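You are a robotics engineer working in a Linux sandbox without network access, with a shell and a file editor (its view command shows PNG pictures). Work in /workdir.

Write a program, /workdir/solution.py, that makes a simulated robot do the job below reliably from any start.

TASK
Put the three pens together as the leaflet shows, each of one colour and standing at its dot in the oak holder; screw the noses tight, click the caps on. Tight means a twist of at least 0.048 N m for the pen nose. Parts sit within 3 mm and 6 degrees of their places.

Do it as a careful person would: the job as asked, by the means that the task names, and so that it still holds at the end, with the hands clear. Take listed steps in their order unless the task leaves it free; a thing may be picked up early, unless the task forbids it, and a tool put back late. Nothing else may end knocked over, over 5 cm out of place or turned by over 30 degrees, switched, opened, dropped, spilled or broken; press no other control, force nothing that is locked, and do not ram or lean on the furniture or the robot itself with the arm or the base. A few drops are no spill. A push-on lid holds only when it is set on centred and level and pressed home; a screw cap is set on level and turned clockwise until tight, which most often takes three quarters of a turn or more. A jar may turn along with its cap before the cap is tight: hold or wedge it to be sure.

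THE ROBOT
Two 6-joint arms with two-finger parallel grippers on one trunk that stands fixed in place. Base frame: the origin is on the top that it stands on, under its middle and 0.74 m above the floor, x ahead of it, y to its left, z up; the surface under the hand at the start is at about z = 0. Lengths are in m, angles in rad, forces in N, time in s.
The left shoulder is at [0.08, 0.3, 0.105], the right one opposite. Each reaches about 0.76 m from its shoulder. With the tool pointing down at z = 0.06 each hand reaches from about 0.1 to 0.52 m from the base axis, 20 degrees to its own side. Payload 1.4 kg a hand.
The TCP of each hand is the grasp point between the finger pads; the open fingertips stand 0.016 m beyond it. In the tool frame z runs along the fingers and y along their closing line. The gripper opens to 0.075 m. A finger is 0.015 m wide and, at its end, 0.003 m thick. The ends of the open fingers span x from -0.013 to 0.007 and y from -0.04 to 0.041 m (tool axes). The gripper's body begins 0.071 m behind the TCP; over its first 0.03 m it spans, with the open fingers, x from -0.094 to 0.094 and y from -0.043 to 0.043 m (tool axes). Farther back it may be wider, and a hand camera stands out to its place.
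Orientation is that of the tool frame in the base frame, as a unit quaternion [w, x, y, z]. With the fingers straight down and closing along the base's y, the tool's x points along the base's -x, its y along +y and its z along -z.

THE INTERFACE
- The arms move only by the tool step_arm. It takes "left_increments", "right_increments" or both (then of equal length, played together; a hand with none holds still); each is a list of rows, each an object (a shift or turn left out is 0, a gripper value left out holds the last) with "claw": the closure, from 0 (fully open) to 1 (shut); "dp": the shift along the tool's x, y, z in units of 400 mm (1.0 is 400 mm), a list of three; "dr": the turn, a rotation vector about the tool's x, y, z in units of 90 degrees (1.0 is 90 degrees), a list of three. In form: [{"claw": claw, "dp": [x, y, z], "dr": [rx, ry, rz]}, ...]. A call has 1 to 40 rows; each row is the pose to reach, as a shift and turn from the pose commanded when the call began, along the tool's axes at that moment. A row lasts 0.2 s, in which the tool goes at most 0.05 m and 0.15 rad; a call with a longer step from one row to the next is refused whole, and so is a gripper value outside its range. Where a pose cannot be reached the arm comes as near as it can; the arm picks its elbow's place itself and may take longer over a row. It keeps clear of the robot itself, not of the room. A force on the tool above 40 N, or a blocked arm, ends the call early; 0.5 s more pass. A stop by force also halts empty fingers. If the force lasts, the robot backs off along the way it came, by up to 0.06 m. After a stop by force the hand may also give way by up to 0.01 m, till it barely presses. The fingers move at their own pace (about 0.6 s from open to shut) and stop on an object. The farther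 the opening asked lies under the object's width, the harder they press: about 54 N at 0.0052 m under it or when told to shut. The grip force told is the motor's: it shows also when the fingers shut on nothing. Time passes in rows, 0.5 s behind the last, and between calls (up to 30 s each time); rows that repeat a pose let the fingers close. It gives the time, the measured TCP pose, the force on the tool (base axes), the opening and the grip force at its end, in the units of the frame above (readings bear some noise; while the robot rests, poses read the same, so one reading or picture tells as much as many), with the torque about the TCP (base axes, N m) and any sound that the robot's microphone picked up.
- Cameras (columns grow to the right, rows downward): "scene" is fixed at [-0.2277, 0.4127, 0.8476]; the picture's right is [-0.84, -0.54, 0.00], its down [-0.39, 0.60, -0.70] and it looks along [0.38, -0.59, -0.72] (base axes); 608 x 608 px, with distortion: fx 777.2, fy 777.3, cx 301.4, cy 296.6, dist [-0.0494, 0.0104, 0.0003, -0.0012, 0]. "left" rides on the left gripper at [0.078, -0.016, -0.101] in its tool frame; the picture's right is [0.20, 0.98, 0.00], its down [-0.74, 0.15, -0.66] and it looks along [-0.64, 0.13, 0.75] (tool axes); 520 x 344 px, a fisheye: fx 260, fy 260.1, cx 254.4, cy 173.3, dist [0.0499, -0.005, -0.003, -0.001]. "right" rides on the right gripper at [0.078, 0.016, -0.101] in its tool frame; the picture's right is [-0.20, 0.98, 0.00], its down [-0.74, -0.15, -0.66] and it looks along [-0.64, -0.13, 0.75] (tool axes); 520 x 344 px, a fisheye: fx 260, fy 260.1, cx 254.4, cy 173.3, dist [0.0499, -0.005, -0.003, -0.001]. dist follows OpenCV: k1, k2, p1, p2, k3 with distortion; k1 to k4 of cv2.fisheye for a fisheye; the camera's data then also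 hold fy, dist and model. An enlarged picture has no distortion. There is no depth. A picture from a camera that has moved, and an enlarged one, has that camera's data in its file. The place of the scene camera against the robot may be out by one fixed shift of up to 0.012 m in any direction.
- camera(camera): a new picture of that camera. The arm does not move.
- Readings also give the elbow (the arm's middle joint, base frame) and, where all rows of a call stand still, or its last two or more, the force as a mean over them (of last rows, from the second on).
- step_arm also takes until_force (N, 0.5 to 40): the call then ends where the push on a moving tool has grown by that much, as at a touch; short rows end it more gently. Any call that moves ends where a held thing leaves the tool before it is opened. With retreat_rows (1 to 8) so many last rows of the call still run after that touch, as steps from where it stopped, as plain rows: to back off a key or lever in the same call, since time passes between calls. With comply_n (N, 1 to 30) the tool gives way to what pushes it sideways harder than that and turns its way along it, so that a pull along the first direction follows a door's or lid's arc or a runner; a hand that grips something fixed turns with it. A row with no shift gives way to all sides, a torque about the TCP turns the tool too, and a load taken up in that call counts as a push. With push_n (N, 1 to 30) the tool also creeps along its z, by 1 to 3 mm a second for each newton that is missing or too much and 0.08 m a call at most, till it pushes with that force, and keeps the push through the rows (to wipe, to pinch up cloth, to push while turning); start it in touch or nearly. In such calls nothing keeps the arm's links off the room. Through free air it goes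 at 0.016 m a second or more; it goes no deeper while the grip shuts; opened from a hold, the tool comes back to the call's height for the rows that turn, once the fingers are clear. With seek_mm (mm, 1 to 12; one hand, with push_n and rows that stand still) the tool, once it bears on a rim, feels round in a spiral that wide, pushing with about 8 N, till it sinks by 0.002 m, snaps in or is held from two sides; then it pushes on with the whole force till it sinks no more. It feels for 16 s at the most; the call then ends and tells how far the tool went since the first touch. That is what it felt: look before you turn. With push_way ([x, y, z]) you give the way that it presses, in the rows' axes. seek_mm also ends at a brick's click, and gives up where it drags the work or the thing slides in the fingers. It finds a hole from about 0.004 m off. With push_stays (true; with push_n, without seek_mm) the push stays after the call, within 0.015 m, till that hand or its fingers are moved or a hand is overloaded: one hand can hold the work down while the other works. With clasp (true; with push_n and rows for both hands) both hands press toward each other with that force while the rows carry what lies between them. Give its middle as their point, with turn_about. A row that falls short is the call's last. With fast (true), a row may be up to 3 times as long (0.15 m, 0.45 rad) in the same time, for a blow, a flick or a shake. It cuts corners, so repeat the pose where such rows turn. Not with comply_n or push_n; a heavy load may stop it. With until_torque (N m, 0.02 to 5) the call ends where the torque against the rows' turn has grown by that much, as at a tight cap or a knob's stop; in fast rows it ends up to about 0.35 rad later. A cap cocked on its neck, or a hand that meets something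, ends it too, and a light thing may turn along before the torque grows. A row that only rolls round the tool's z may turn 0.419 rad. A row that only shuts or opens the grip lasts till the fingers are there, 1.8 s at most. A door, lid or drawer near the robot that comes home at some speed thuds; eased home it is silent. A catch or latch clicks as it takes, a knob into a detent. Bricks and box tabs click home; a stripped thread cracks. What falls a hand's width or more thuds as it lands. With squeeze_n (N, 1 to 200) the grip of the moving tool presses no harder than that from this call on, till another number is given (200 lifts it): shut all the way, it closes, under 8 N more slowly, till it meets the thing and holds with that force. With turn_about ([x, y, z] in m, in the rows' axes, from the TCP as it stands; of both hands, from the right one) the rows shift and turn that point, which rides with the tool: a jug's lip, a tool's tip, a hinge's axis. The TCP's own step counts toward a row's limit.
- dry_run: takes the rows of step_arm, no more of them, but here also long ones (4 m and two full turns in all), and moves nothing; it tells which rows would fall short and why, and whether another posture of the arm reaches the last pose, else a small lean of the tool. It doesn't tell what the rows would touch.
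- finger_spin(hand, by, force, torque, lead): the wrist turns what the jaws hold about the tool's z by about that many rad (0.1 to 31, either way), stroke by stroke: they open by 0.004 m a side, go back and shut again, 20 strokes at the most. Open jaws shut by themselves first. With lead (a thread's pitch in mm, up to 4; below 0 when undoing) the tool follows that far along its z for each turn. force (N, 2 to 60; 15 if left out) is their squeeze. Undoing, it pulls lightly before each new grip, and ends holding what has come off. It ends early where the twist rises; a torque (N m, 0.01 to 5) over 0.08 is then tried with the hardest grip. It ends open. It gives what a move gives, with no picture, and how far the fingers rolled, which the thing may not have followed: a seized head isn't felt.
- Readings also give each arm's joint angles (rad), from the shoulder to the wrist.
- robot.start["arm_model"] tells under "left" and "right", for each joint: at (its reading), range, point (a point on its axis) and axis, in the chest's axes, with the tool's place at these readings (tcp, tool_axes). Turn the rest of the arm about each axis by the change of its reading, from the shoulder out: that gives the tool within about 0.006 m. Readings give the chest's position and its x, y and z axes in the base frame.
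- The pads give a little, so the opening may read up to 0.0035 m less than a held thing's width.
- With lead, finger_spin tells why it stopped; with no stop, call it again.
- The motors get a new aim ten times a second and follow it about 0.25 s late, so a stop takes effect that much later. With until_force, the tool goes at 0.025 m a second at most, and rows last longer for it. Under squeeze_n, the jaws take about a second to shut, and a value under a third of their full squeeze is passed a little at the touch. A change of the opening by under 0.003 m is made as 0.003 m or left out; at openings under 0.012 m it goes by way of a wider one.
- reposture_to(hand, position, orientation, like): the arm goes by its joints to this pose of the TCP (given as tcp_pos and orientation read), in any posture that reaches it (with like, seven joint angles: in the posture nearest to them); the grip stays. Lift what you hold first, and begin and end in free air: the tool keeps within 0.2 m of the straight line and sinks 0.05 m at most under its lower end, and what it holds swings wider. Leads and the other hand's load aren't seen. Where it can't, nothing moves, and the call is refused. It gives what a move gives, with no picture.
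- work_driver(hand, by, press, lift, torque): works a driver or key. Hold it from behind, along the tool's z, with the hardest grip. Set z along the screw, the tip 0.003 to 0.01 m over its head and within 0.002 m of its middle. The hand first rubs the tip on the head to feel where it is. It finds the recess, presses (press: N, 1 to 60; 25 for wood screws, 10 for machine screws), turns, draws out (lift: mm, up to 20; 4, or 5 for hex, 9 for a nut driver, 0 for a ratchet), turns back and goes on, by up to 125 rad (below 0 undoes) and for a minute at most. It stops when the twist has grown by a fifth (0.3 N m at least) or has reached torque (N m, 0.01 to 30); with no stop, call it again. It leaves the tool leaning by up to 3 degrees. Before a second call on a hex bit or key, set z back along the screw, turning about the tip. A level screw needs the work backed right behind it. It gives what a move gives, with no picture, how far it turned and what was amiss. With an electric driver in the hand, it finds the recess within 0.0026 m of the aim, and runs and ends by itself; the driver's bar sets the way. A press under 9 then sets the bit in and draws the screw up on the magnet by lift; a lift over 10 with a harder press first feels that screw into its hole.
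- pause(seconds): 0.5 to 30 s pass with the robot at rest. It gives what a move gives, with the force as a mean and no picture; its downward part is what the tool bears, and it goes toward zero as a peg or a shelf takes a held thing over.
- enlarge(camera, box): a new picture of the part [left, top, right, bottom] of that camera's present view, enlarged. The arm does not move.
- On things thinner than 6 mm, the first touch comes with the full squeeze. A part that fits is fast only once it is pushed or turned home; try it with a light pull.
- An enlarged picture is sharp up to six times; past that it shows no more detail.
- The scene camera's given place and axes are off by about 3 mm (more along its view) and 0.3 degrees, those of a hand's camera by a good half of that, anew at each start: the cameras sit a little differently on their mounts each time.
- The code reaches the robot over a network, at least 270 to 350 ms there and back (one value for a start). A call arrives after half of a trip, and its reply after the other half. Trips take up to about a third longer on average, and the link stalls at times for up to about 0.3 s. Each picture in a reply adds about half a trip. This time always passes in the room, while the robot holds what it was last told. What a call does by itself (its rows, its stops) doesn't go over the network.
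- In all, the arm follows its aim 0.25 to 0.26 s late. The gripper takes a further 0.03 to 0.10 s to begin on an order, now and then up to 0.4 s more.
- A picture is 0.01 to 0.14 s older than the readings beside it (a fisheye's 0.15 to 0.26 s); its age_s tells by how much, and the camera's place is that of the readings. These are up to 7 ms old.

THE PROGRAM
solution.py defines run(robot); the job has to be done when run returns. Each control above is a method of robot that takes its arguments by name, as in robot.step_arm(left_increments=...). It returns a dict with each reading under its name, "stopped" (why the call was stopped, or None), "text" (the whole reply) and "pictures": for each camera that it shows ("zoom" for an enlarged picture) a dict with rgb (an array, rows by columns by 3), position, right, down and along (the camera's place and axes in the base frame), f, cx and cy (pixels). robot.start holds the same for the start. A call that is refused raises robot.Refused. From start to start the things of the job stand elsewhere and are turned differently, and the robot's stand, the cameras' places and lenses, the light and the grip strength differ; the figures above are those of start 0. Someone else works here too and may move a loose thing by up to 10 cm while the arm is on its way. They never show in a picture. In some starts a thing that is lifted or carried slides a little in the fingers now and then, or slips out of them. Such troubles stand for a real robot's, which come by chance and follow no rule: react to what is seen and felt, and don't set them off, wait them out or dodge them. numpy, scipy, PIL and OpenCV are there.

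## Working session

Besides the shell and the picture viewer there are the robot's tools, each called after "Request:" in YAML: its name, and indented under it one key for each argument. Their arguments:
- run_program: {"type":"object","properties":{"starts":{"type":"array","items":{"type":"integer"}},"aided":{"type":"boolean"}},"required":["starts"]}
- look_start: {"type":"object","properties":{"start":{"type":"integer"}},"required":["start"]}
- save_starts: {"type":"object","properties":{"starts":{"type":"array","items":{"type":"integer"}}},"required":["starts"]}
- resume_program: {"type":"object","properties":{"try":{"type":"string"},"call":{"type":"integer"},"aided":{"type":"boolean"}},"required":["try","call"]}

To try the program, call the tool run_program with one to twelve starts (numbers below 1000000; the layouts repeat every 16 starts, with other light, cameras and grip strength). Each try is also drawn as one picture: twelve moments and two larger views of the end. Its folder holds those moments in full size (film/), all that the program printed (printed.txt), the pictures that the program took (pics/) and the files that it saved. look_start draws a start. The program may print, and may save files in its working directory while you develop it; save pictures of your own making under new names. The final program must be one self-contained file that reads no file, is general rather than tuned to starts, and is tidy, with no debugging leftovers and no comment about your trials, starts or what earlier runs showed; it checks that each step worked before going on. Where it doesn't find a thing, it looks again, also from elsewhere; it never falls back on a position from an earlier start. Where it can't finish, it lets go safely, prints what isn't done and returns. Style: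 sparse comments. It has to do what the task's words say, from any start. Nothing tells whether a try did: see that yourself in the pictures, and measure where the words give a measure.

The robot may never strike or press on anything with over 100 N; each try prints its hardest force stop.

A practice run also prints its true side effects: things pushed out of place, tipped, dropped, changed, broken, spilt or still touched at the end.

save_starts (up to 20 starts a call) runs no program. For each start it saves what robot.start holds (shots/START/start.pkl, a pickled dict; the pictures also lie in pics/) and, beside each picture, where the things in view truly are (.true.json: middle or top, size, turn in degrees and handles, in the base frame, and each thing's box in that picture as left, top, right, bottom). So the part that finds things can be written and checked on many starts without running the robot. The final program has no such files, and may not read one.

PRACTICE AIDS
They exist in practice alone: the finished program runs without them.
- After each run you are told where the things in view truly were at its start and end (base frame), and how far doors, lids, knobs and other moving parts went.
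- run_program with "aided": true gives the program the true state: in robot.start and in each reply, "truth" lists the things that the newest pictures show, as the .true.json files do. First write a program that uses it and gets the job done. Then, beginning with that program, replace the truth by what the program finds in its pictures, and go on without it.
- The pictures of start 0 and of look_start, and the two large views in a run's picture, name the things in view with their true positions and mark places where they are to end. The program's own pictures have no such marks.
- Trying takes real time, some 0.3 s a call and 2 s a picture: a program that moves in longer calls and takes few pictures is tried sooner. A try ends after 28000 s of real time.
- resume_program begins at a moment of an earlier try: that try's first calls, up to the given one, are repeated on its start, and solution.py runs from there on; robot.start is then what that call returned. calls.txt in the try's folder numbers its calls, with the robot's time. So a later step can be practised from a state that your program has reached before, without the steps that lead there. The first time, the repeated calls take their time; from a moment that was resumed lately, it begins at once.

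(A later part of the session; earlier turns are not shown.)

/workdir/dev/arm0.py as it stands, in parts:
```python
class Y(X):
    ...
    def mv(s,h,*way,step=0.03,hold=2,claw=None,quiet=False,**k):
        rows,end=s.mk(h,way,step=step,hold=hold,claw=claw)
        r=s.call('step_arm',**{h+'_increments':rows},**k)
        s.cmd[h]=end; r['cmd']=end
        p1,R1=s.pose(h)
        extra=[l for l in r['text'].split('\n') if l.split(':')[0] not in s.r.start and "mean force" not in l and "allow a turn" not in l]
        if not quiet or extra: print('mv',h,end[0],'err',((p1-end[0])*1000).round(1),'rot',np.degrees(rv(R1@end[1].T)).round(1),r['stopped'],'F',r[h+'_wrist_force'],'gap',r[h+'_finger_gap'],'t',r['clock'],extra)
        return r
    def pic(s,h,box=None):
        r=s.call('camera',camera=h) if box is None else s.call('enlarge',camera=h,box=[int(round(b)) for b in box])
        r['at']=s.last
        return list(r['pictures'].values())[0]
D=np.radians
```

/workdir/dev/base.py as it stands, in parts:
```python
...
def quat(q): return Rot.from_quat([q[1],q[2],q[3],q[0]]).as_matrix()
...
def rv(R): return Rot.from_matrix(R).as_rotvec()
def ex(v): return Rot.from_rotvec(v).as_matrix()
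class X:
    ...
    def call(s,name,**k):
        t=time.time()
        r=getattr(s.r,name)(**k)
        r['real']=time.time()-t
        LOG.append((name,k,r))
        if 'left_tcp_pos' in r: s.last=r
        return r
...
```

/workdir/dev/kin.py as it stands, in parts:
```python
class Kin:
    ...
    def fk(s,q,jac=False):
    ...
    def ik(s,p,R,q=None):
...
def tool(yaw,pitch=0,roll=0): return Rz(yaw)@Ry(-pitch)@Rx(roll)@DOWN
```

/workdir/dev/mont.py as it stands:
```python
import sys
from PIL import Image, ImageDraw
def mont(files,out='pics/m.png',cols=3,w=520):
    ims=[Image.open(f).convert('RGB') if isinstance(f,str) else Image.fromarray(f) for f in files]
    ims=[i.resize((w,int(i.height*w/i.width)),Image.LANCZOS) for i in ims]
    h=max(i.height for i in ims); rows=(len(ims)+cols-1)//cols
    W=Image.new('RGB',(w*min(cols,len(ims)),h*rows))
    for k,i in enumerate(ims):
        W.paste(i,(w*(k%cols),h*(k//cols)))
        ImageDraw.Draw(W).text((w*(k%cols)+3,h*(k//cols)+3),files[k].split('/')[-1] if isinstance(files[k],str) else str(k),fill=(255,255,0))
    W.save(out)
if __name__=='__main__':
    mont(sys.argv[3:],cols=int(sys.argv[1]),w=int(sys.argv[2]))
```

```bash
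cd /workdir; d=$(ls -d runs/* | tail -1); head -5 $d/printed.txt;  python3 dev/mont.py 3 600 $d/pics/*zoom.png
```

```text
[0.153, -0.345, 0.028] -30 -110:b -100:b -90:b -80:ok -70:ok -60:ok -50:ok -40:ok -30:ok -20:ok -10:b 0:b 10:b 20:b 30:b 40:ok 50:b 60:b 70:b
[0.153, -0.345, 0.028] -20 -110:b -100:b -90:b -80:ok -70:ok -60:ok -50:ok -40:ok -30:b -20:b -10:b 0:b 10:b 20:b 30:b 40:b 50:b 60:b 70:b
[0.153, -0.345, 0.028] -10 -110:b -100:b -90:b -80:ok -70:ok -60:ok -50:ok -40:b -30:b -20:b -10:b 0:b 10:b 20:b 30:b 40:b 50:b 60:b 70:b
[0.153, -0.345, 0.028] -5 -110:b -100:b -90:b -80:b -70:ok -60:ok -50:ok -40:b -30:b -20:b -10:b 0:b 10:b 20:b 30:b 40:b 50:b 60:b 70:b
[0.153, -0.345, 0.028] 0 -110:b -100:b -90:b -80:b -70:ok -60:ok -50:ok -40:b -30:b -20:b -10:b 0:b 10:b 20:b 30:b 40:b 50:b 60:b 70:b
```

View /workdir/pics/m.png

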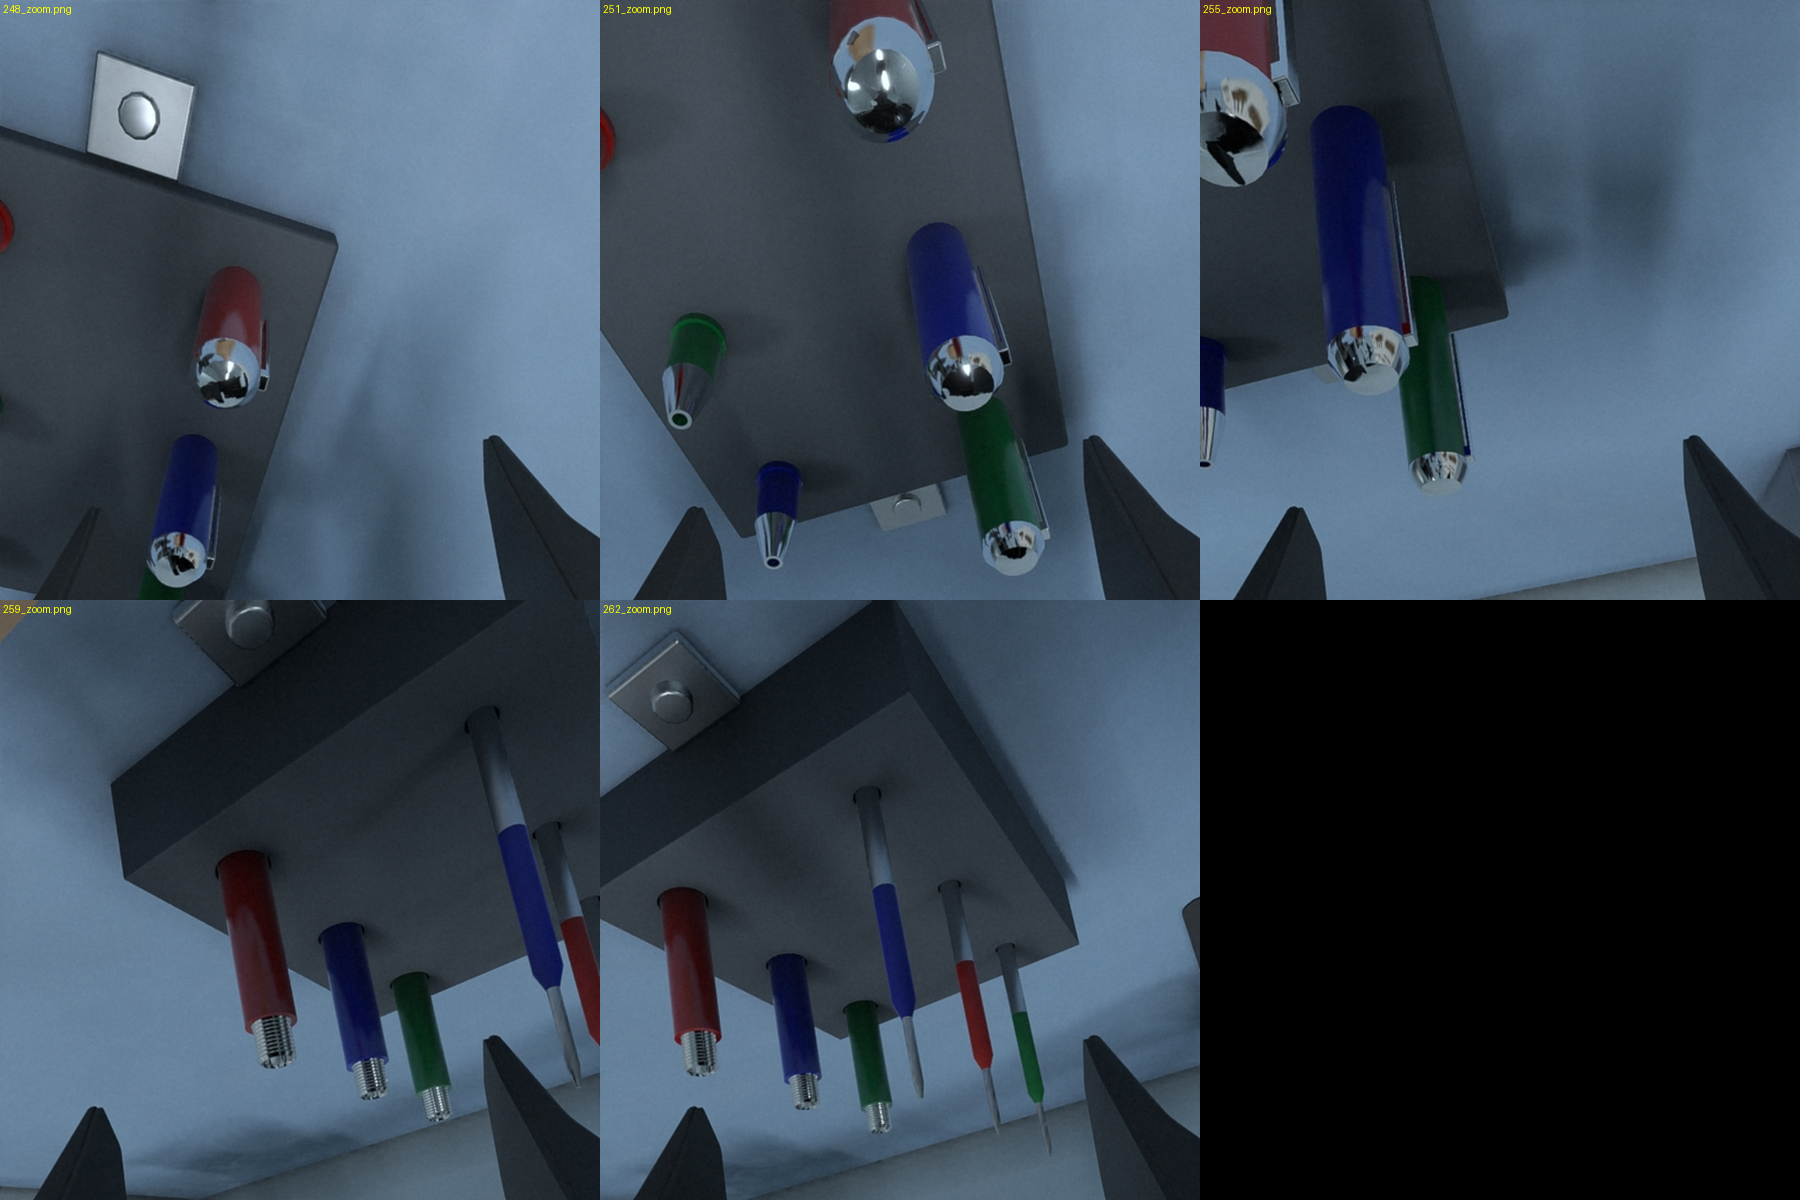

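```bash
cd /workdir; cat > dev/v0.py <<'EOF'
import cv2
def T_(R=np.eye(3),p=(0,0,0)):
    T=np.eye(4);T[:3,:3]=R;T[:3,3]=p;return T
def inv(T): return T_(T[:3,:3].T,-T[:3,:3].T@T[:3,3])
def ap(T,X): return np.asarray(X)@T[:3,:3].T+T[:3,3]
def unit(v): return v/np.linalg.norm(v,axis=-1,keepdims=True)
def nudge(x): return T_(ex(x[3:6]),x[:3])
class View:
    def __init__(s,pic):
        s.rgb=pic['rgb'].astype(np.float32)
        s.f=np.array([pic['f'],pic.get('fy',pic['f'])]);s.c=np.array([pic['cx'],pic['cy']])
        s.model=pic.get('model');s.k=pic.get('dist')
        U,_,V=np.linalg.svd(np.array([pic['right'],pic['down'],pic['along']]).T)
        s.T=T_(U@V,pic['position'])
    def px(s,X):
        r=np.hypot(X[...,0],X[...,1])+1e-12
        if s.model=='fisheye':
            t=np.arctan2(r,X[...,2]);k=s.k;u=t*t
            g=t*(1+u*(k[0]+u*(k[1]+u*(k[2]+u*k[3]))))/r
        else:
            z=np.maximum(X[...,2],1e-3);g=1/z
            if s.model: u=(r/z)**2;g=g*(1+u*(s.k[0]+u*s.k[1]))
        return X[...,:2]*g[...,None]*s.f+s.c
    def at(s,uv):
        uv=uv.astype(np.float32)
        return cv2.remap(s.rgb,uv[...,0],uv[...,1],cv2.INTER_LINEAR,borderMode=cv2.BORDER_REPLICATE)
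def tint(c,kind):
    r,g,b=c[...,0],c[...,1],c[...,2];n=r+g+b+25
    if kind=='red': return (r-np.maximum(g,b))/n
    if kind=='green': return 1.6*(g-np.maximum(r,b))/n
    if kind=='blue': return 1.15*(b-np.maximum(r,g))/n
    if kind=='oak': return (r-b)/250
    if kind=='dark': return -0.4*np.log(n)
# edge: (X, tangent, outward, kind, tag)
def seg(P,Q,out,kind,n,tag):
    P,Q=np.array(P,float),np.array(Q,float)
    t=(np.arange(n)+0.5)[:,None]/n
    return P+(Q-P)*t,np.tile(unit(Q-P),(n,1)),np.tile(out,(n,1)),kind,tag
def arc(C,r,a0,a1,sign,kind,n,tag):
    a=a0+(a1-a0)*(np.arange(n)+0.5)/n
    e=np.c_[np.cos(a),np.sin(a),0*a]
    return np.array(C)+r*e,np.c_[-e[:,1],e[:,0],0*a],sign*e,kind,tag
def sides(C,z0,z1,r,eye,kind,n,tag):
    d=eye[:2]-C[:2];b=np.arctan2(d[1],d[0]);h=np.arccos(min(1,r/np.linalg.norm(d)))
    o=[]
    for a in (b-h,b+h):
        e=np.array([np.cos(a),np.sin(a),0])
        o.append(seg(C+r*e+[0,0,z0],C+r*e+[0,0,z1],e,kind,n,tag))
    return o
def near(C,z,r,eye,sign,kind,n,tag):
    d=eye[:2]-C[:2];b=np.arctan2(d[1],d[0])
    return arc(C+[0,0,z],r,b-1.2,b+1.2,sign*np.sign(eye[2]-C[2]-z),kind,n,tag)
def find_edges(v,Tco,edges,L):
    """returns X (object frame), measured px, normals, ok, tags"""
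    X=np.vstack([e[0] for e in edges]);tg=np.vstack([e[1] for e in edges]);ou=np.vstack([e[2] for e in edges])
    kinds=np.concatenate([[e[3]]*len(e[0]) for e in edges]);tags=np.concatenate([[e[4]]*len(e[0]) for e in edges])
    Xc=ap(Tco,X);u=v.px(Xc)
    t=unit(v.px(ap(Tco,X+1e-4*tg))-u);n=np.c_[t[:,1],-t[:,0]]
    n*=np.sign(((v.px(ap(Tco,X+1e-4*ou))-u)*n).sum(1))[:,None]
    H,W=v.rgb.shape[:2]
    vis=(u[:,0]>4)&(u[:,0]<W-5)&(u[:,1]>4)&(u[:,1]<H-5)&(Xc[:,2]>0.02)
    s=np.arange(-L-3,L+3.01,0.5)
    P=sum(v.at(u[:,None]+n[:,None]*s[None,:,None]+t[:,None]*k) for k in (-1,0,1))/3
    F=np.zeros(P.shape[:2])
    for k in set(kinds): F[kinds==k]=tint(P[kinds==k],k)
    G=(F[:,2:-10]+F[:,4:-8]-F[:,8:-4]-F[:,10:-2])/2
    i=np.argmax(G*(1-0.3*(s[6:-6]/max(L,1))**2),1);a=np.arange(len(X));g=G[a,i]
    Wn=P[a[:,None],i[:,None]+np.arange(13)]
    ci,co=Wn[:,:3].mean(1),Wn[:,-3:].mean(1);d=ci-co
    al=np.clip(((Wn[:,2:-2]-co[:,None])*d[:,None]).sum(2)/((d*d).sum(1)[:,None]+1e-6),-0.3,1.3)
    off=s[i+6]+(al.sum(1)-4.5)*0.5
    ok=vis&(g>0.06)&(np.linalg.norm(d,axis=1)>12)
    return X,u+n*off[:,None],n,ok,tags,vis
def solve(res,n,prior,scale,it=4):
    x=np.zeros(n)
    for _ in range(it):
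        r=res(x);J=np.array([(res(x+1e-6*e)-r)/1e-6 for e in np.eye(n)]).T
        w=1/(1+(r/scale)**2)**1.5/scale**2
        p=prior(x);Jp=np.array([(prior(x+1e-6*e)-p)/1e-6 for e in np.eye(n)]).T
        A=J.T@(J*w[:,None])+Jp.T@Jp
        x=x-np.linalg.solve(A,J.T@(w*r)+Jp.T@p)
    return x,A
def diff(A,B): return np.r_[A[:3,3]-B[:3,3],rv(A[:3,:3]@B[:3,:3].T)]
G0=dict(hx=0.193,hy=-0.16,hz=0.0345,hs=0.065,hr=0.007,dr=0.008,dx=-0.027,hx0=-0.043,hx1=0.027,hl=0.105,
        rz=0.027,rw=0.055,rl=0.07,br=0.0065,bz=0.071,fr=0.003,fz0=0.052,fz1=0.084,
        cz=0.012,cr=0.008,cz1=0.063,nr=0.006,nfr=0.007,nz1=0.032,nfz=0.015,col=0.032,col2=0.032,cw=0.055,cl=0.07)
def box_edges(C,x0,x1,l,h,eye,kind,top,tag):
    c=[np.array([C[0]+x,C[1]+y,0.]) for x,y in ((x0,-l),(x1,-l),(x1,l),(x0,l))];o=[]
    for i in range(4):
        P,Q=c[i],c[(i+1)%4];t=unit(Q-P);e=np.array([t[1],-t[0],0]);front=(eye-P)@e>0
        if front and not top: continue
        o.append(seg(P+[0,0,h]+t*.004,Q+[0,0,h]-t*.004,e,kind,int(np.linalg.norm(Q-P)/0.004),tag+('f' if front else '')))
    return o
def world(g,eye,which='hbc'):
    o=[]
    if 'h' in which:
        C=np.array([g['hx'],g['hy'],0])
        o+=box_edges(C,g['hx0'],g['hx1'],g['hl'],g['hz'],eye,'oak',True,'hbox')
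        for k,c in zip((1,0,-1),('blue','red','green')):
            o.append(arc(C+[0,k*g['hs'],g['hz']],g['hr'],0,2*np.pi,1,'dark',20,'hole'))
            o.append(arc(C+[g['dx'],k*g['hs'],g['hz']],g['dr'],0,2*np.pi,1,c,20,'dot'))
    if 'b' in which:
        C=np.array([0.185,0.075,0])
        o+=box_edges(C,-g['rw'],g['rw'],g['rl'],g['rz'],eye,'dark',False,'rbox')
        for k,c,c2 in zip((1,0,-1),('green','blue','red'),('green','red','blue')):
            B=C+[g['col'],k*.05,0]
            o+=sides(B,0.031,0.068,g['br'],eye,c,12,'bs')+[near(B,g['bz'],g['br'],eye,-1,c,1,'x')][:0]
            B=C+[-g['col'],k*.05,0]
            o+=sides(B,0.055,0.082,g['fr'],eye,c2,10,'fs')+[near(B,g['fz0'],g['fr'],eye,1,c2,4,'f0')]
    if 'c' in which:
        C=np.array([0.185,-0.395,0])
        o+=box_edges(C,-g['cw'],g['cw'],g['cl'],g['cz'],eye,'dark',False,'cbox')
        for k,c,c2 in zip((1,0,-1),('red','blue','green'),('red','green','blue')):
            B=C+[g['col2'],k*.05,0]
            o+=sides(B,0.014,0.061,g['cr'],eye,c,12,'cs')+[near(B,g['cz'],g['cr'],eye,1,c,8,'c0'),near(B,g['cz1'],g['cr'],eye,-1,c,8,'c1')]
            B=C+[-g['col2'],k*.05,0]
            o+=sides(B,0.019,0.031,g['nr'],eye,c2,5,'ns')+[near(B,g['cz'],g['nfr'],eye,1,c2,8,'n0'),near(B,g['nz1'],g['nr'],eye,-1,c2,6,'n1')]
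    return o
def marks(g):
    o=[]
    for k,c in zip((1,0,-1),('blue','red','green')): o+=[([g['hx']+g['dx'],g['hy']+k*g['hs'],g['hz']],c)]*3
    for x,y,cs,zs in ((.217,.075,('green','blue','red'),(.035,.05,.063)),(.153,.075,('green','red','blue'),(.06,.07,.08)),(.217,-.395,('red','blue','green'),(.02,.035,.05)),(.153,-.395,('red','green','blue'),(.015,.02))):
        for k,c in zip((1,0,-1),cs): o+=[([x,y+k*.05,z],c) for z in zs]
    return o
def coarse(v,T,mk):
    X=ap(inv(T),np.array([m[0] for m in mk]));ks=[m[1] for m in mk]
    maps={k:cv2.GaussianBlur(cv2.dilate(np.clip((tint(v.rgb,k)-0.15)*8,0,1),np.ones((5,5))),(0,0),2.5) for k in set(ks)}
    a=np.radians(np.arange(-9,9.1,0.6));g=np.array(np.meshgrid(a,a,np.radians([-4,-2,0,2,4]))).reshape(3,-1).T
    Rs=Rot.from_rotvec(g).as_matrix();U=np.round(v.px(np.einsum('nji,mj->nmi',Rs,X))).astype(int);H,W=v.rgb.shape[:2]
    sc=np.zeros(len(g))
    for j,k in enumerate(ks):
        u=U[:,j];ok=(u[:,0]>=0)&(u[:,0]<W)&(u[:,1]>=0)&(u[:,1]<H)&(X[j,2]>0)
        sc[ok]+=maps[k][u[ok,1],u[ok,0]]
    return T@T_(Rs[np.argmax(sc-20*(g**2).sum(1))])
def fit(vs,T,g,Ls=(9,6,4,3,2,2),which='hbc'):
    T0=T
    for L in Ls:
        ms=[(v,)+find_edges(v,inv(T),world(g,T[:3,3],which),L*(1 if v.model or L<4 else 2)) for v in vs]
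        def res(x):
            Ti=inv(T@nudge(x))
            return np.concatenate([((v.px(ap(Ti,X[ok]))-m[ok])*n[ok]).sum(1) for v,X,m,n,ok,_,_ in ms])
        x,A=solve(res,6,lambda x:diff(T@nudge(x),T0)/[.01,.01,.01,.05,.05,.05],max(0.4,L/3))
        T=T@nudge(x)
    return T,ms,res(np.zeros(6)*0) if 0 else None
def draw(v,T,m,k=2):
    im=cv2.resize(v.rgb.astype(np.uint8),None,fx=k,fy=k,interpolation=cv2.INTER_CUBIC)
    _,X,M,n,ok,tags,vis=m;u=v.px(ap(inv(T),X));r=((u-M)*n).sum(1)
    for a,o,w,e in zip(u,ok,vis,r):
        if w: cv2.circle(im,tuple(np.round(((a+.5)*k-.5)*16).astype(int)),18,(0,255,0) if o and abs(e)<0.8 else (255,255,0) if o else (255,0,255),-1,cv2.LINE_AA,4)
    return im
EOF
cat > dev/t3.py <<'EOF'
for f in ('base','kin','v0'): exec(open(f'dev/{f}.py').read())
import sys;sys.path.insert(0,'dev');from mont import mont
S=[]
for run in ('004_start15','005_start15'):
    L=pickle.load(open(f'runs/{run}/log.pkl','rb'))
    for i,(n,k,r) in enumerate(L):
        if n=='camera' and k['camera']=='right':
            S.append(([View(r['pictures']['right']),View(L[i+1][2]['pictures']['zoom'])],r['at']))
ims=[];out=[]
for vs,at in S:
    T=coarse(vs[0],vs[0].T,marks(G0))
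    T,ms,_=fit(vs[:1],T,G0)
    T,ms,_=fit(vs,T,G0,(3,2,2))
    d=diff(T,vs[0].T);r=np.concatenate([((v.px(ap(inv(T),X[ok]))-m[ok])*n[ok]).sum(1) for v,X,m,n,ok,_,_ in ms])
    print(np.array(at['right_joint angles'])[[0,1,3,4,5,6]].round(2),(d[:3]*1000).round(1),np.degrees(d[3:]).round(2),len(r),np.median(abs(r)).round(2))
    ims.append(draw(vs[0],T,ms[0]));out.append(T)
pickle.dump(out,open('dev/poses.pkl','wb'))
mont([ims[i] for i in (1,4,8,11,16,19)],cols=2,w=900)
EOF
python3 dev/t3.py
```

```text
[-0.62 -0.12  1.89  1.33  1.56 -0.11] [-4.2  3.6  3.5] [ 1.73 -2.36 -2.95] 366 0.53
[-0.7  -0.24  2.09  1.31  1.56  0.5 ] [4.4 3.2 6.7] [ 1.43 -1.12 -3.04] 475 0.42
[-0.35 -0.32  2.15  1.3   1.56 -1.02] [-4.8  0.2  1.3] [ 1.78 -0.38 -3.71] 899 0.5
[ 0.   -0.41  2.1   1.31  1.54 -0.18] [-5.   1.   2.7] [ 1.97  0.17 -3.19] 689 0.44
[ 0.6  -0.22  2.11  1.25  1.56  0.06] [-3.  -0.5  4.7] [ 0.47  1.43 -3.45] 795 0.39
[ 0.64 -0.16  2.08  1.24  1.56  0.63] [-1.   0.6  5. ] [ 0.39  1.2  -3.43] 805 0.42
[ 0.78 -0.52  2.19  1.04  1.58  0.01] [-5.9 -2.6  3.6] [ 0.42  2.29 -2.74] 704 0.41
[ 0.92 -0.35  2.12  0.97  1.5  -0.17] [-5.3 -5.1  3.1] [-0.42  2.62 -2.78] 581 0.4
[ 1.12 -0.02  1.78  0.96  1.56 -0.02] [-4.7 -5.8 -0.5] [-0.68  2.34 -2.29] 484 0.39
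[ 1.23  0.21  1.51  0.98  1.57 -0.  ] [-5.2 -9.2 -3.3] [-0.45  2.05 -2.37] 414 0.49
[1.25 0.43 1.18 1.09 1.58 0.01] [-4.5 -9.2 -4.2] [-0.42  2.19 -2.35] 269 0.43
[1.25 0.33 1.37 1.11 1.84 0.67] [-3.8 -2.  -2.3] [-0.6   2.08 -2.4 ] 428 0.47
[1.06 0.09 1.63 1.24 1.59 0.03] [-6.  -1.9  1.2] [-0.82  1.61 -2.96] 541 0.42
[ 0.6  -0.07  2.    1.23  1.58  0.58] [-0.4  0.8  5.1] [ 0.41  1.4  -3.11] 512 0.41
[ 0.85 -0.08  2.    1.23  1.58 -0.7 ] [-2.1 -5.5  2.8] [-0.49  2.13 -3.65] 309 0.21
[-0.47 -0.2   2.1   1.25  1.57  0.56] [3.4 3.9 6.1] [ 1.32 -0.65 -3.07] 341 0.59
[-0.76 -0.38  2.24  1.18  1.7   0.87] [6.3 3.4 6.6] [ 1.25 -1.61 -2.72] 398 0.54
[-0.3  -0.43  2.27  1.1   2.13  1.2 ] [4.1 3.9 1.8] [ 1.46 -1.16 -1.77] 277 0.61
[ 1.13 -0.24  2.18  0.5   1.56 -0.01] [-4.2 -7.7  1.3] [-1.    3.36 -1.64] 337 0.51
[ 1.29 -0.3   2.15  0.6   1.61  0.04] [-4.5 -7.2 -0.5] [-1.39  2.83 -1.67] 400 0.47
```

View /workdir/pics/m.png

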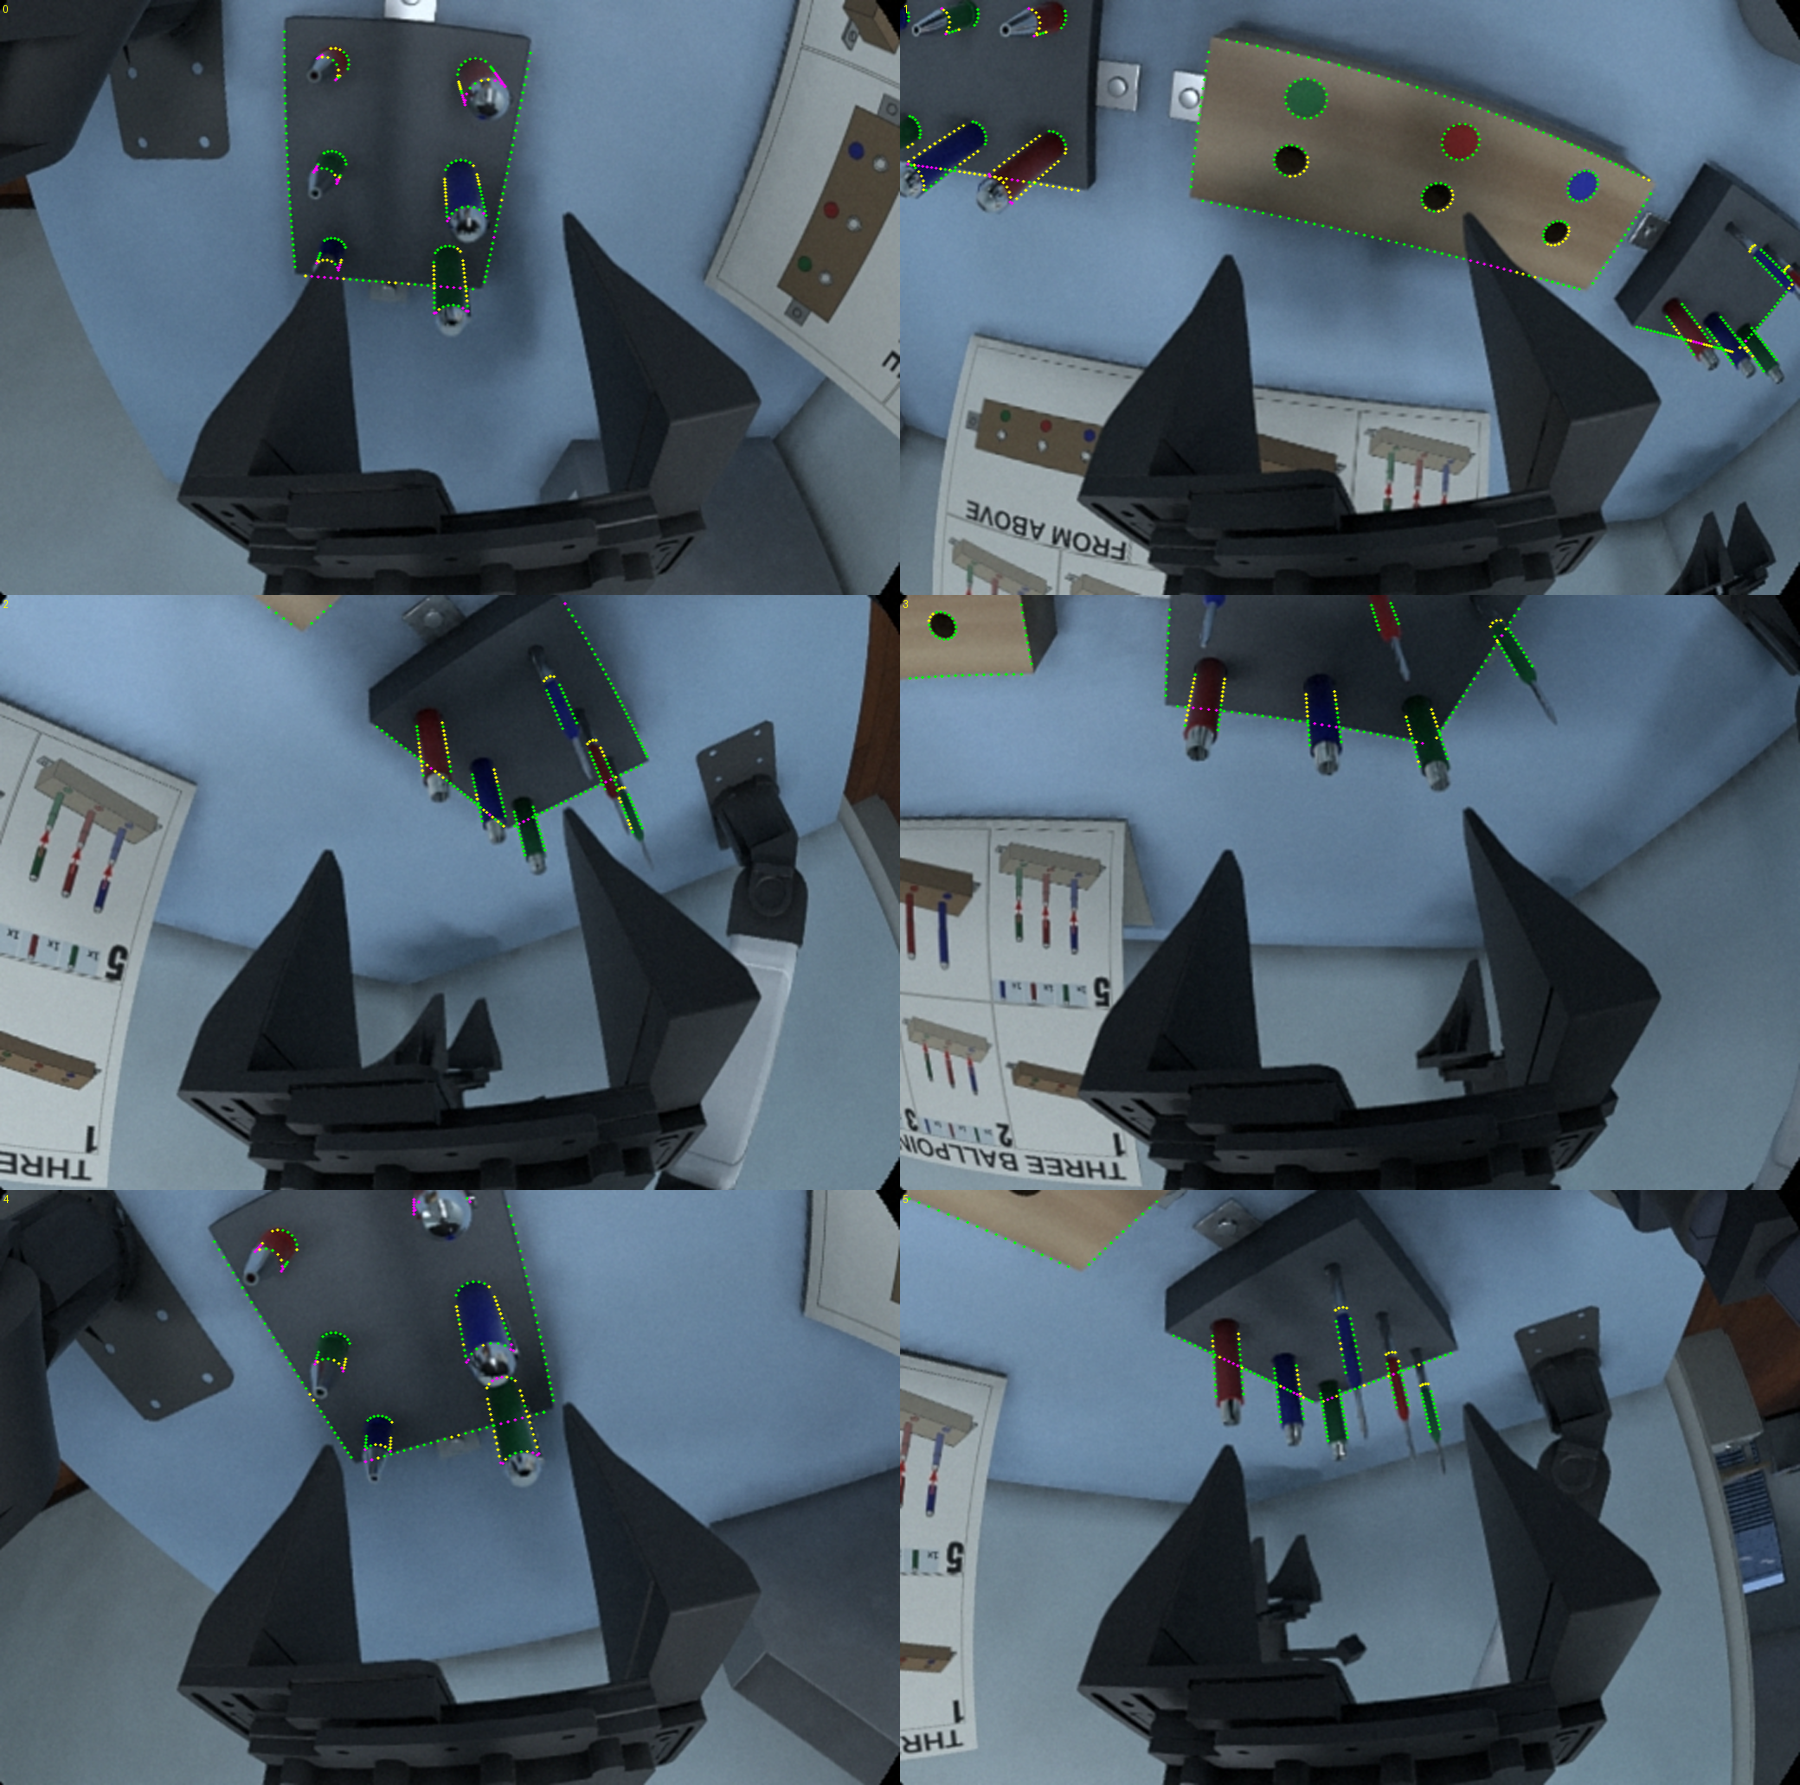

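```bash
cd /workdir; cat > dev/t4.py <<'EOF'
for f in ('base','kin','v0'): exec(open(f'dev/{f}.py').read())
from scipy.optimize import least_squares
from scipy.sparse import lil_matrix
S=[]
for run in ('004_start15','005_start15'):
    L=pickle.load(open(f'runs/{run}/log.pkl','rb'))
    for i,(n,k,r) in enumerate(L):
        if n=='camera' and k['camera']=='right':
            S.append(([View(r['pictures']['right']),View(L[i+1][2]['pictures']['zoom'])],r['at']))
Ts=pickle.load(open('dev/poses.pkl','rb'))
g=dict(G0);keys=[k for k in g if k not in('nfz','bz','fz1')]
import builtins
_int=int
for rnd in range(4):
    M=[[ (v,)+find_edges(v,inv(T),world(g,T[:3,3]),(3 if v.model else 5) if rnd<2 else 2) for v in vs] for (vs,_),T in zip(S,Ts)]
    def pts(g2,T):
        return np.vstack([e[0] for e in world(g2,T[:3,3])])
    nk=len(keys);A=np.zeros((nk+6*len(S)+2,)*2);b=np.zeros(len(A));st={}
    for i,(ms,T) in enumerate(zip(M,Ts)):
        X0=pts(g,T);dX=[]
        for k in keys:
            X1=pts({**g,k:g[k]+1e-7},T)
            if X1.shape!=X0.shape: X1=pts({**g,k:g[k]-1e-7},T);dX.append((X0-X1)/1e-7) if X1.shape==X0.shape else dX.append(X0*0)
            else: dX.append((X1-X0)/1e-7)
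        for v,X,m,n,ok,tags,vis in ms:
            f=lambda X,T:((v.px(ap(inv(T),X[ok]))-m[ok])*n[ok]).sum(1)
            r=f(X,T);J=np.zeros((len(r),len(A)))
            for j in range(nk):J[:,j]=(f(X+dX[j]*1e-6,T)-r)/1e-6
            for j in range(6):J[:,nk+6*i+j]=(f(X,T@nudge(np.eye(6)[j]*1e-6))-r)/1e-6
            sc=(1.5,0.8,0.4,0.3)[rnd]
            w=1/(1+(r/sc)**2)**1.5*(1 if not v.model else 0.6)
            A+=J.T@(J*w[:,None]);b+=J.T@(w*r)
            for t in set(tags[ok]): st.setdefault((t,v.model),[]).extend(r[tags[ok]==t])
    x=-np.linalg.solve(A+np.eye(len(A))*1e1,b)
    for j,k in enumerate(keys):g[k]+=x[j]
    Ts=[T@nudge(x[nk+6*i:nk+6*i+6]) for i,T in enumerate(Ts)]
    if rnd==3:
        print({k:round(float(g[k])*1000,2) for k in keys})
        for k in sorted(st,key=str):
            r=np.array(st[k]);print(k,len(r),np.median(r).round(2),np.median(abs(r-np.median(r))).round(2),end=' | ')
pickle.dump((Ts,g),open('dev/ba.pkl','wb'))
print()
K=Kin(L[0][2],'right')
# joint error model
q=np.array([np.array(at['right_joint angles'])[K.k] for _,at in S])
Tt=[T_(quat(at['right_orientation']),at['right_tcp_pos']) for _,at in S]
C=inv(Tt[0])@S[0][0][0].T
print(C)
def dq(i,x):
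    p,R,J=K.fk(q[i],True)
    d=diff(Ts[i]@inv(C@nudge(x)),Tt[i]);return np.linalg.solve(J,d)
s=least_squares(lambda x:np.r_[(lambda a:(a-a.mean(0)).ravel())(np.array([dq(i,x) for i in range(len(S))])),x/np.array([.002]*3+[.003]*3)*0.003],np.zeros(6))
print(s.x)
for i in range(len(S)):print(q[i].round(2),np.degrees(dq(i,s.x)).round(2))
EOF
python3 dev/t4.py
```

```text
{'hx': 193.17, 'hy': -160.02, 'hz': 42.51, 'hs': 65.03, 'hr': 6.66, 'dr': 7.93, 'dx': -26.98, 'hx0': -43.13, 'hx1': 27.06, 'hl': 105.03, 'rz': 36.26, 'rw': 55.1, 'rl': 70.03, 'br': 5.95, 'fr': 2.74, 'fz0': 63.59, 'cz': 20.09, 'cr': 7.25, 'cz1': 72.08, 'nr': 5.89, 'nfr': 6.63, 'nz1': 41.99, 'col': 32.05, 'col2': 31.99, 'cw': 54.83, 'cl': 69.71}
(np.str_('bs'), 'fisheye') 749 0.12 0.27 | (np.str_('bs'), None) 532 0.03 0.3 | (np.str_('c0'), 'fisheye') 207 0.01 0.19 | (np.str_('c0'), None) 140 0.05 0.2 | (np.str_('c1'), 'fisheye') 172 0.2 0.36 | (np.str_('c1'), None) 129 -0.29 0.48 | (np.str_('cbox'), 'fisheye') 627 0.13 0.35 | (np.str_('cbox'), None) 407 -0.03 0.16 | (np.str_('cs'), 'fisheye') 624 0.31 0.37 | (np.str_('cs'), None) 410 0.2 0.41 | (np.str_('dot'), 'fisheye') 392 0.06 0.16 | (np.str_('dot'), None) 260 -0.02 0.1 | (np.str_('f0'), 'fisheye') 100 0.06 0.24 | (np.str_('f0'), None) 86 0.07 0.15 | (np.str_('fs'), 'fisheye') 430 0.04 0.24 | (np.str_('fs'), None) 370 0.03 0.16 | (np.str_('hbox'), 'fisheye') 711 0.08 0.13 | (np.str_('hbox'), None) 455 -0.03 0.08 | (np.str_('hboxf'), 'fisheye') 274 -0.37 0.11 | (np.str_('hboxf'), None) 209 0.07 0.1 | (np.str_('hole'), 'fisheye') 483 0.19 0.25 | (np.str_('hole'), None) 319 0.0 0.07 | (np.str_('n0'), 'fisheye') 181 -0.12 0.21 | (np.str_('n0'), None) 106 0.09 0.28 | (np.str_('n1'), 'fisheye') 106 0.09 0.31 | (np.str_('n1'), None) 67 -0.01 0.42 | (np.str_('ns'),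 'fisheye') 215 -0.07 0.56 | (np.str_('ns'), None) 112 -1.61 1.26 | (np.str_('rbox'), 'fisheye') 727 0.17 0.25 | (np.str_('rbox'), None) 484 -0.06 0.11 | 
[[-0.204  -0.7372 -0.6441  0.078 ]
 [ 0.979  -0.1546 -0.1332  0.0163]
 [-0.0014 -0.6577  0.7533 -0.1009]
 [ 0.      0.      0.      1.    ]]
[-0.0018  0.0005 -0.0053  0.0048  0.0013  0.0039]
[-0.62 -0.12  1.89  1.33  1.56 -0.11] [-1.    0.7  -2.42  1.71 -1.9   1.97]
[-0.7  -0.24  2.09  1.31  1.56  0.5 ] [-1.21  1.05 -2.46  1.97 -1.82  1.75]
[-0.35 -0.32  2.15  1.3   1.56 -1.02] [-1.51  0.71 -2.29  1.58 -1.95  1.89]
[ 0.   -0.41  2.1   1.31  1.54 -0.18] [-1.73  0.58 -2.18  1.99 -1.37  1.64]
[ 0.6  -0.22  2.11  1.25  1.56  0.06] [-1.24 -0.07 -1.62  2.29 -0.65  2.08]
[ 0.64 -0.16  2.08  1.24  1.56  0.63] [-1.31 -0.32 -1.36  2.32 -0.7   2.01]
[ 0.78 -0.52  2.19  1.04  1.58  0.01] [-1.3   0.33 -1.85  2.46 -0.92  1.73]
[ 0.92 -0.35  2.12  0.97  1.5  -0.17] [-0.91  0.07 -1.57  2.52 -0.6   2.1 ]
[ 1.12 -0.02  1.78  0.96  1.56 -0.02] [-0.54  0.17 -1.33  2.4  -0.46  2.29]
[ 1.23  0.21  1.51  0.98  1.57 -0.  ] [-0.46  0.38 -1.38  2.59 -0.47  2.27]
[1.25 0.43 1.18 1.09 1.58 0.01] [-0.45  0.49 -1.48  2.47 -0.41  2.43]
[1.25 0.33 1.37 1.11 1.84 0.67] [-0.59  0.55 -1.29  2.5  -0.63  2.38]
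[1.06 0.09 1.63 1.24 1.59 0.03] [-0.18  0.24 -1.28  2.15 -0.13  2.51]
[ 0.6  -0.07  2.    1.23  1.58  0.58] [-1.18  0.19 -1.67  2.43 -0.66  1.74]
[ 0.85 -0.08  2.    1.23  1.58 -0.7 ] [-2.26  1.4  -2.45  3.03 -2.02  1.13]
[-0.47 -0.2   2.1   1.25  1.57  0.56] [-1.15  0.84 -2.32  2.09 -1.49  1.87]
[-0.76 -0.38  2.24  1.18  1.7   0.87] [-1.38  0.92 -2.31  1.93 -2.12  1.96]
[-0.3  -0.43  2.27  1.1   2.13  1.2 ] [-1.97  0.46 -2.12  1.52 -2.    1.02]
[ 1.13 -0.24  2.18  0.5   1.56 -0.01] [-0.77 -0.02 -1.53  3.13 -0.85  1.84]
[ 1.29 -0.3   2.15  0.6   1.61  0.04] [-0.53  0.25 -1.53  2.96 -0.68  2.15]
```

```bash
cd /workdir; cat > dev/e4.py <<'EOF'
def run(robot):
    x=Y(robot); h='right';K=x.K[h]
    x.mv(h,([0.2,-0.52,0.15],tool(D(-30),D(10))),([0.25,-0.3,0.14],tool(D(10),D(10))),quiet=True)
    x.mv(h,([0.2,-0.17,0.09],tool(D(30),D(10))),quiet=True)
    q0,_=K.ik(*x.cmd[h])
    out=[]
    for j in range(6):
        A=(0.035,0.035,0.035,0.06,0.06,0.06)[j]
        for a in list(np.linspace(0,1,9)[1:])+list(np.linspace(1,-1,17)[1:])+list(np.linspace(-1,0.25,11)[1:]):
            q=q0.copy();q[j]+=a*A
            r=x.mv(h,K.fk(q),hold=1,quiet=True)
            x.call('pause',seconds=0.5)
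            out.append((j,q,x.last,x.pic(h)))
    pickle.dump(out,open('sweep.pkl','wb'))
    pickle.dump(robot.start,open('start.pkl','wb'))
EOF
cat dev/base.py dev/kin.py dev/arm0.py dev/e4.py > solution.py
```

```text
(no output)
```

Request:
run_program:
  starts: [9]

```text
start 9: the program ran to its end; ended at 642 s after 614 calls; force stops 0; side effects: none; picture: runs/006_start9/film.png
truly, at the start (base frame, m): pen barrel middle [0.217, 0.075, 0.043], turned -90.0 degrees; pen refill middle [0.153, 0.025, 0.057], turned -90.0 degrees; pen barrel middle [0.217, 0.025, 0.043], turned -90.0 degrees; pen refill middle [0.153, 0.075, 0.057], turned -90.0 degrees; pen barrel middle [0.217, 0.125, 0.043], turned -90.0 degrees; pen refill middle [0.153, 0.125, 0.057], turned -90.0 degrees; pen nose middle [0.153, -0.445, 0.03], turned -90.0 degrees; pen cap middle [0.218, -0.395, 0.042], turned -90.0 degrees; pen nose middle [0.153, -0.345, 0.03], turned -90.0 degrees; pen cap middle [0.218, -0.345, 0.042], turned -90.0 degrees; pen nose middle [0.153, -0.395, 0.03], turned -90.0 degrees; pen cap middle [0.218, -0.445, 0.042], turned -90.0 degrees; leaflet middle [0.475, -0.056, 0.133], turned -97.0 degrees; magazine file middle [0.475, -0.68, 0.155], turned -92.0 degrees
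truly, at the end (base frame, m): pen barrel middle [0.217, 0.075, 0.043], turned -90.0 degrees; pen refill middle [0.153, 0.025, 0.057], turned -90.0 degrees; pen barrel middle [0.217, 0.025, 0.043], turned -90.0 degrees; pen refill middle [0.153, 0.075, 0.057], turned -90.0 degrees; pen barrel middle [0.217, 0.125, 0.043], turned -90.0 degrees; pen refill middle [0.153, 0.125, 0.057], turned -90.0 degrees; pen cap middle [0.218, -0.395, 0.042], turned -90.0 degrees; pen nose middle [0.153, -0.345, 0.03], turned -90.0 degrees; pen cap middle [0.218, -0.345, 0.042], turned -90.0 degrees; pen nose middle [0.153, -0.395, 0.03], turned -90.0 degrees; leaflet middle [0.475, -0.056, 0.133], turned -97.0 degrees
```

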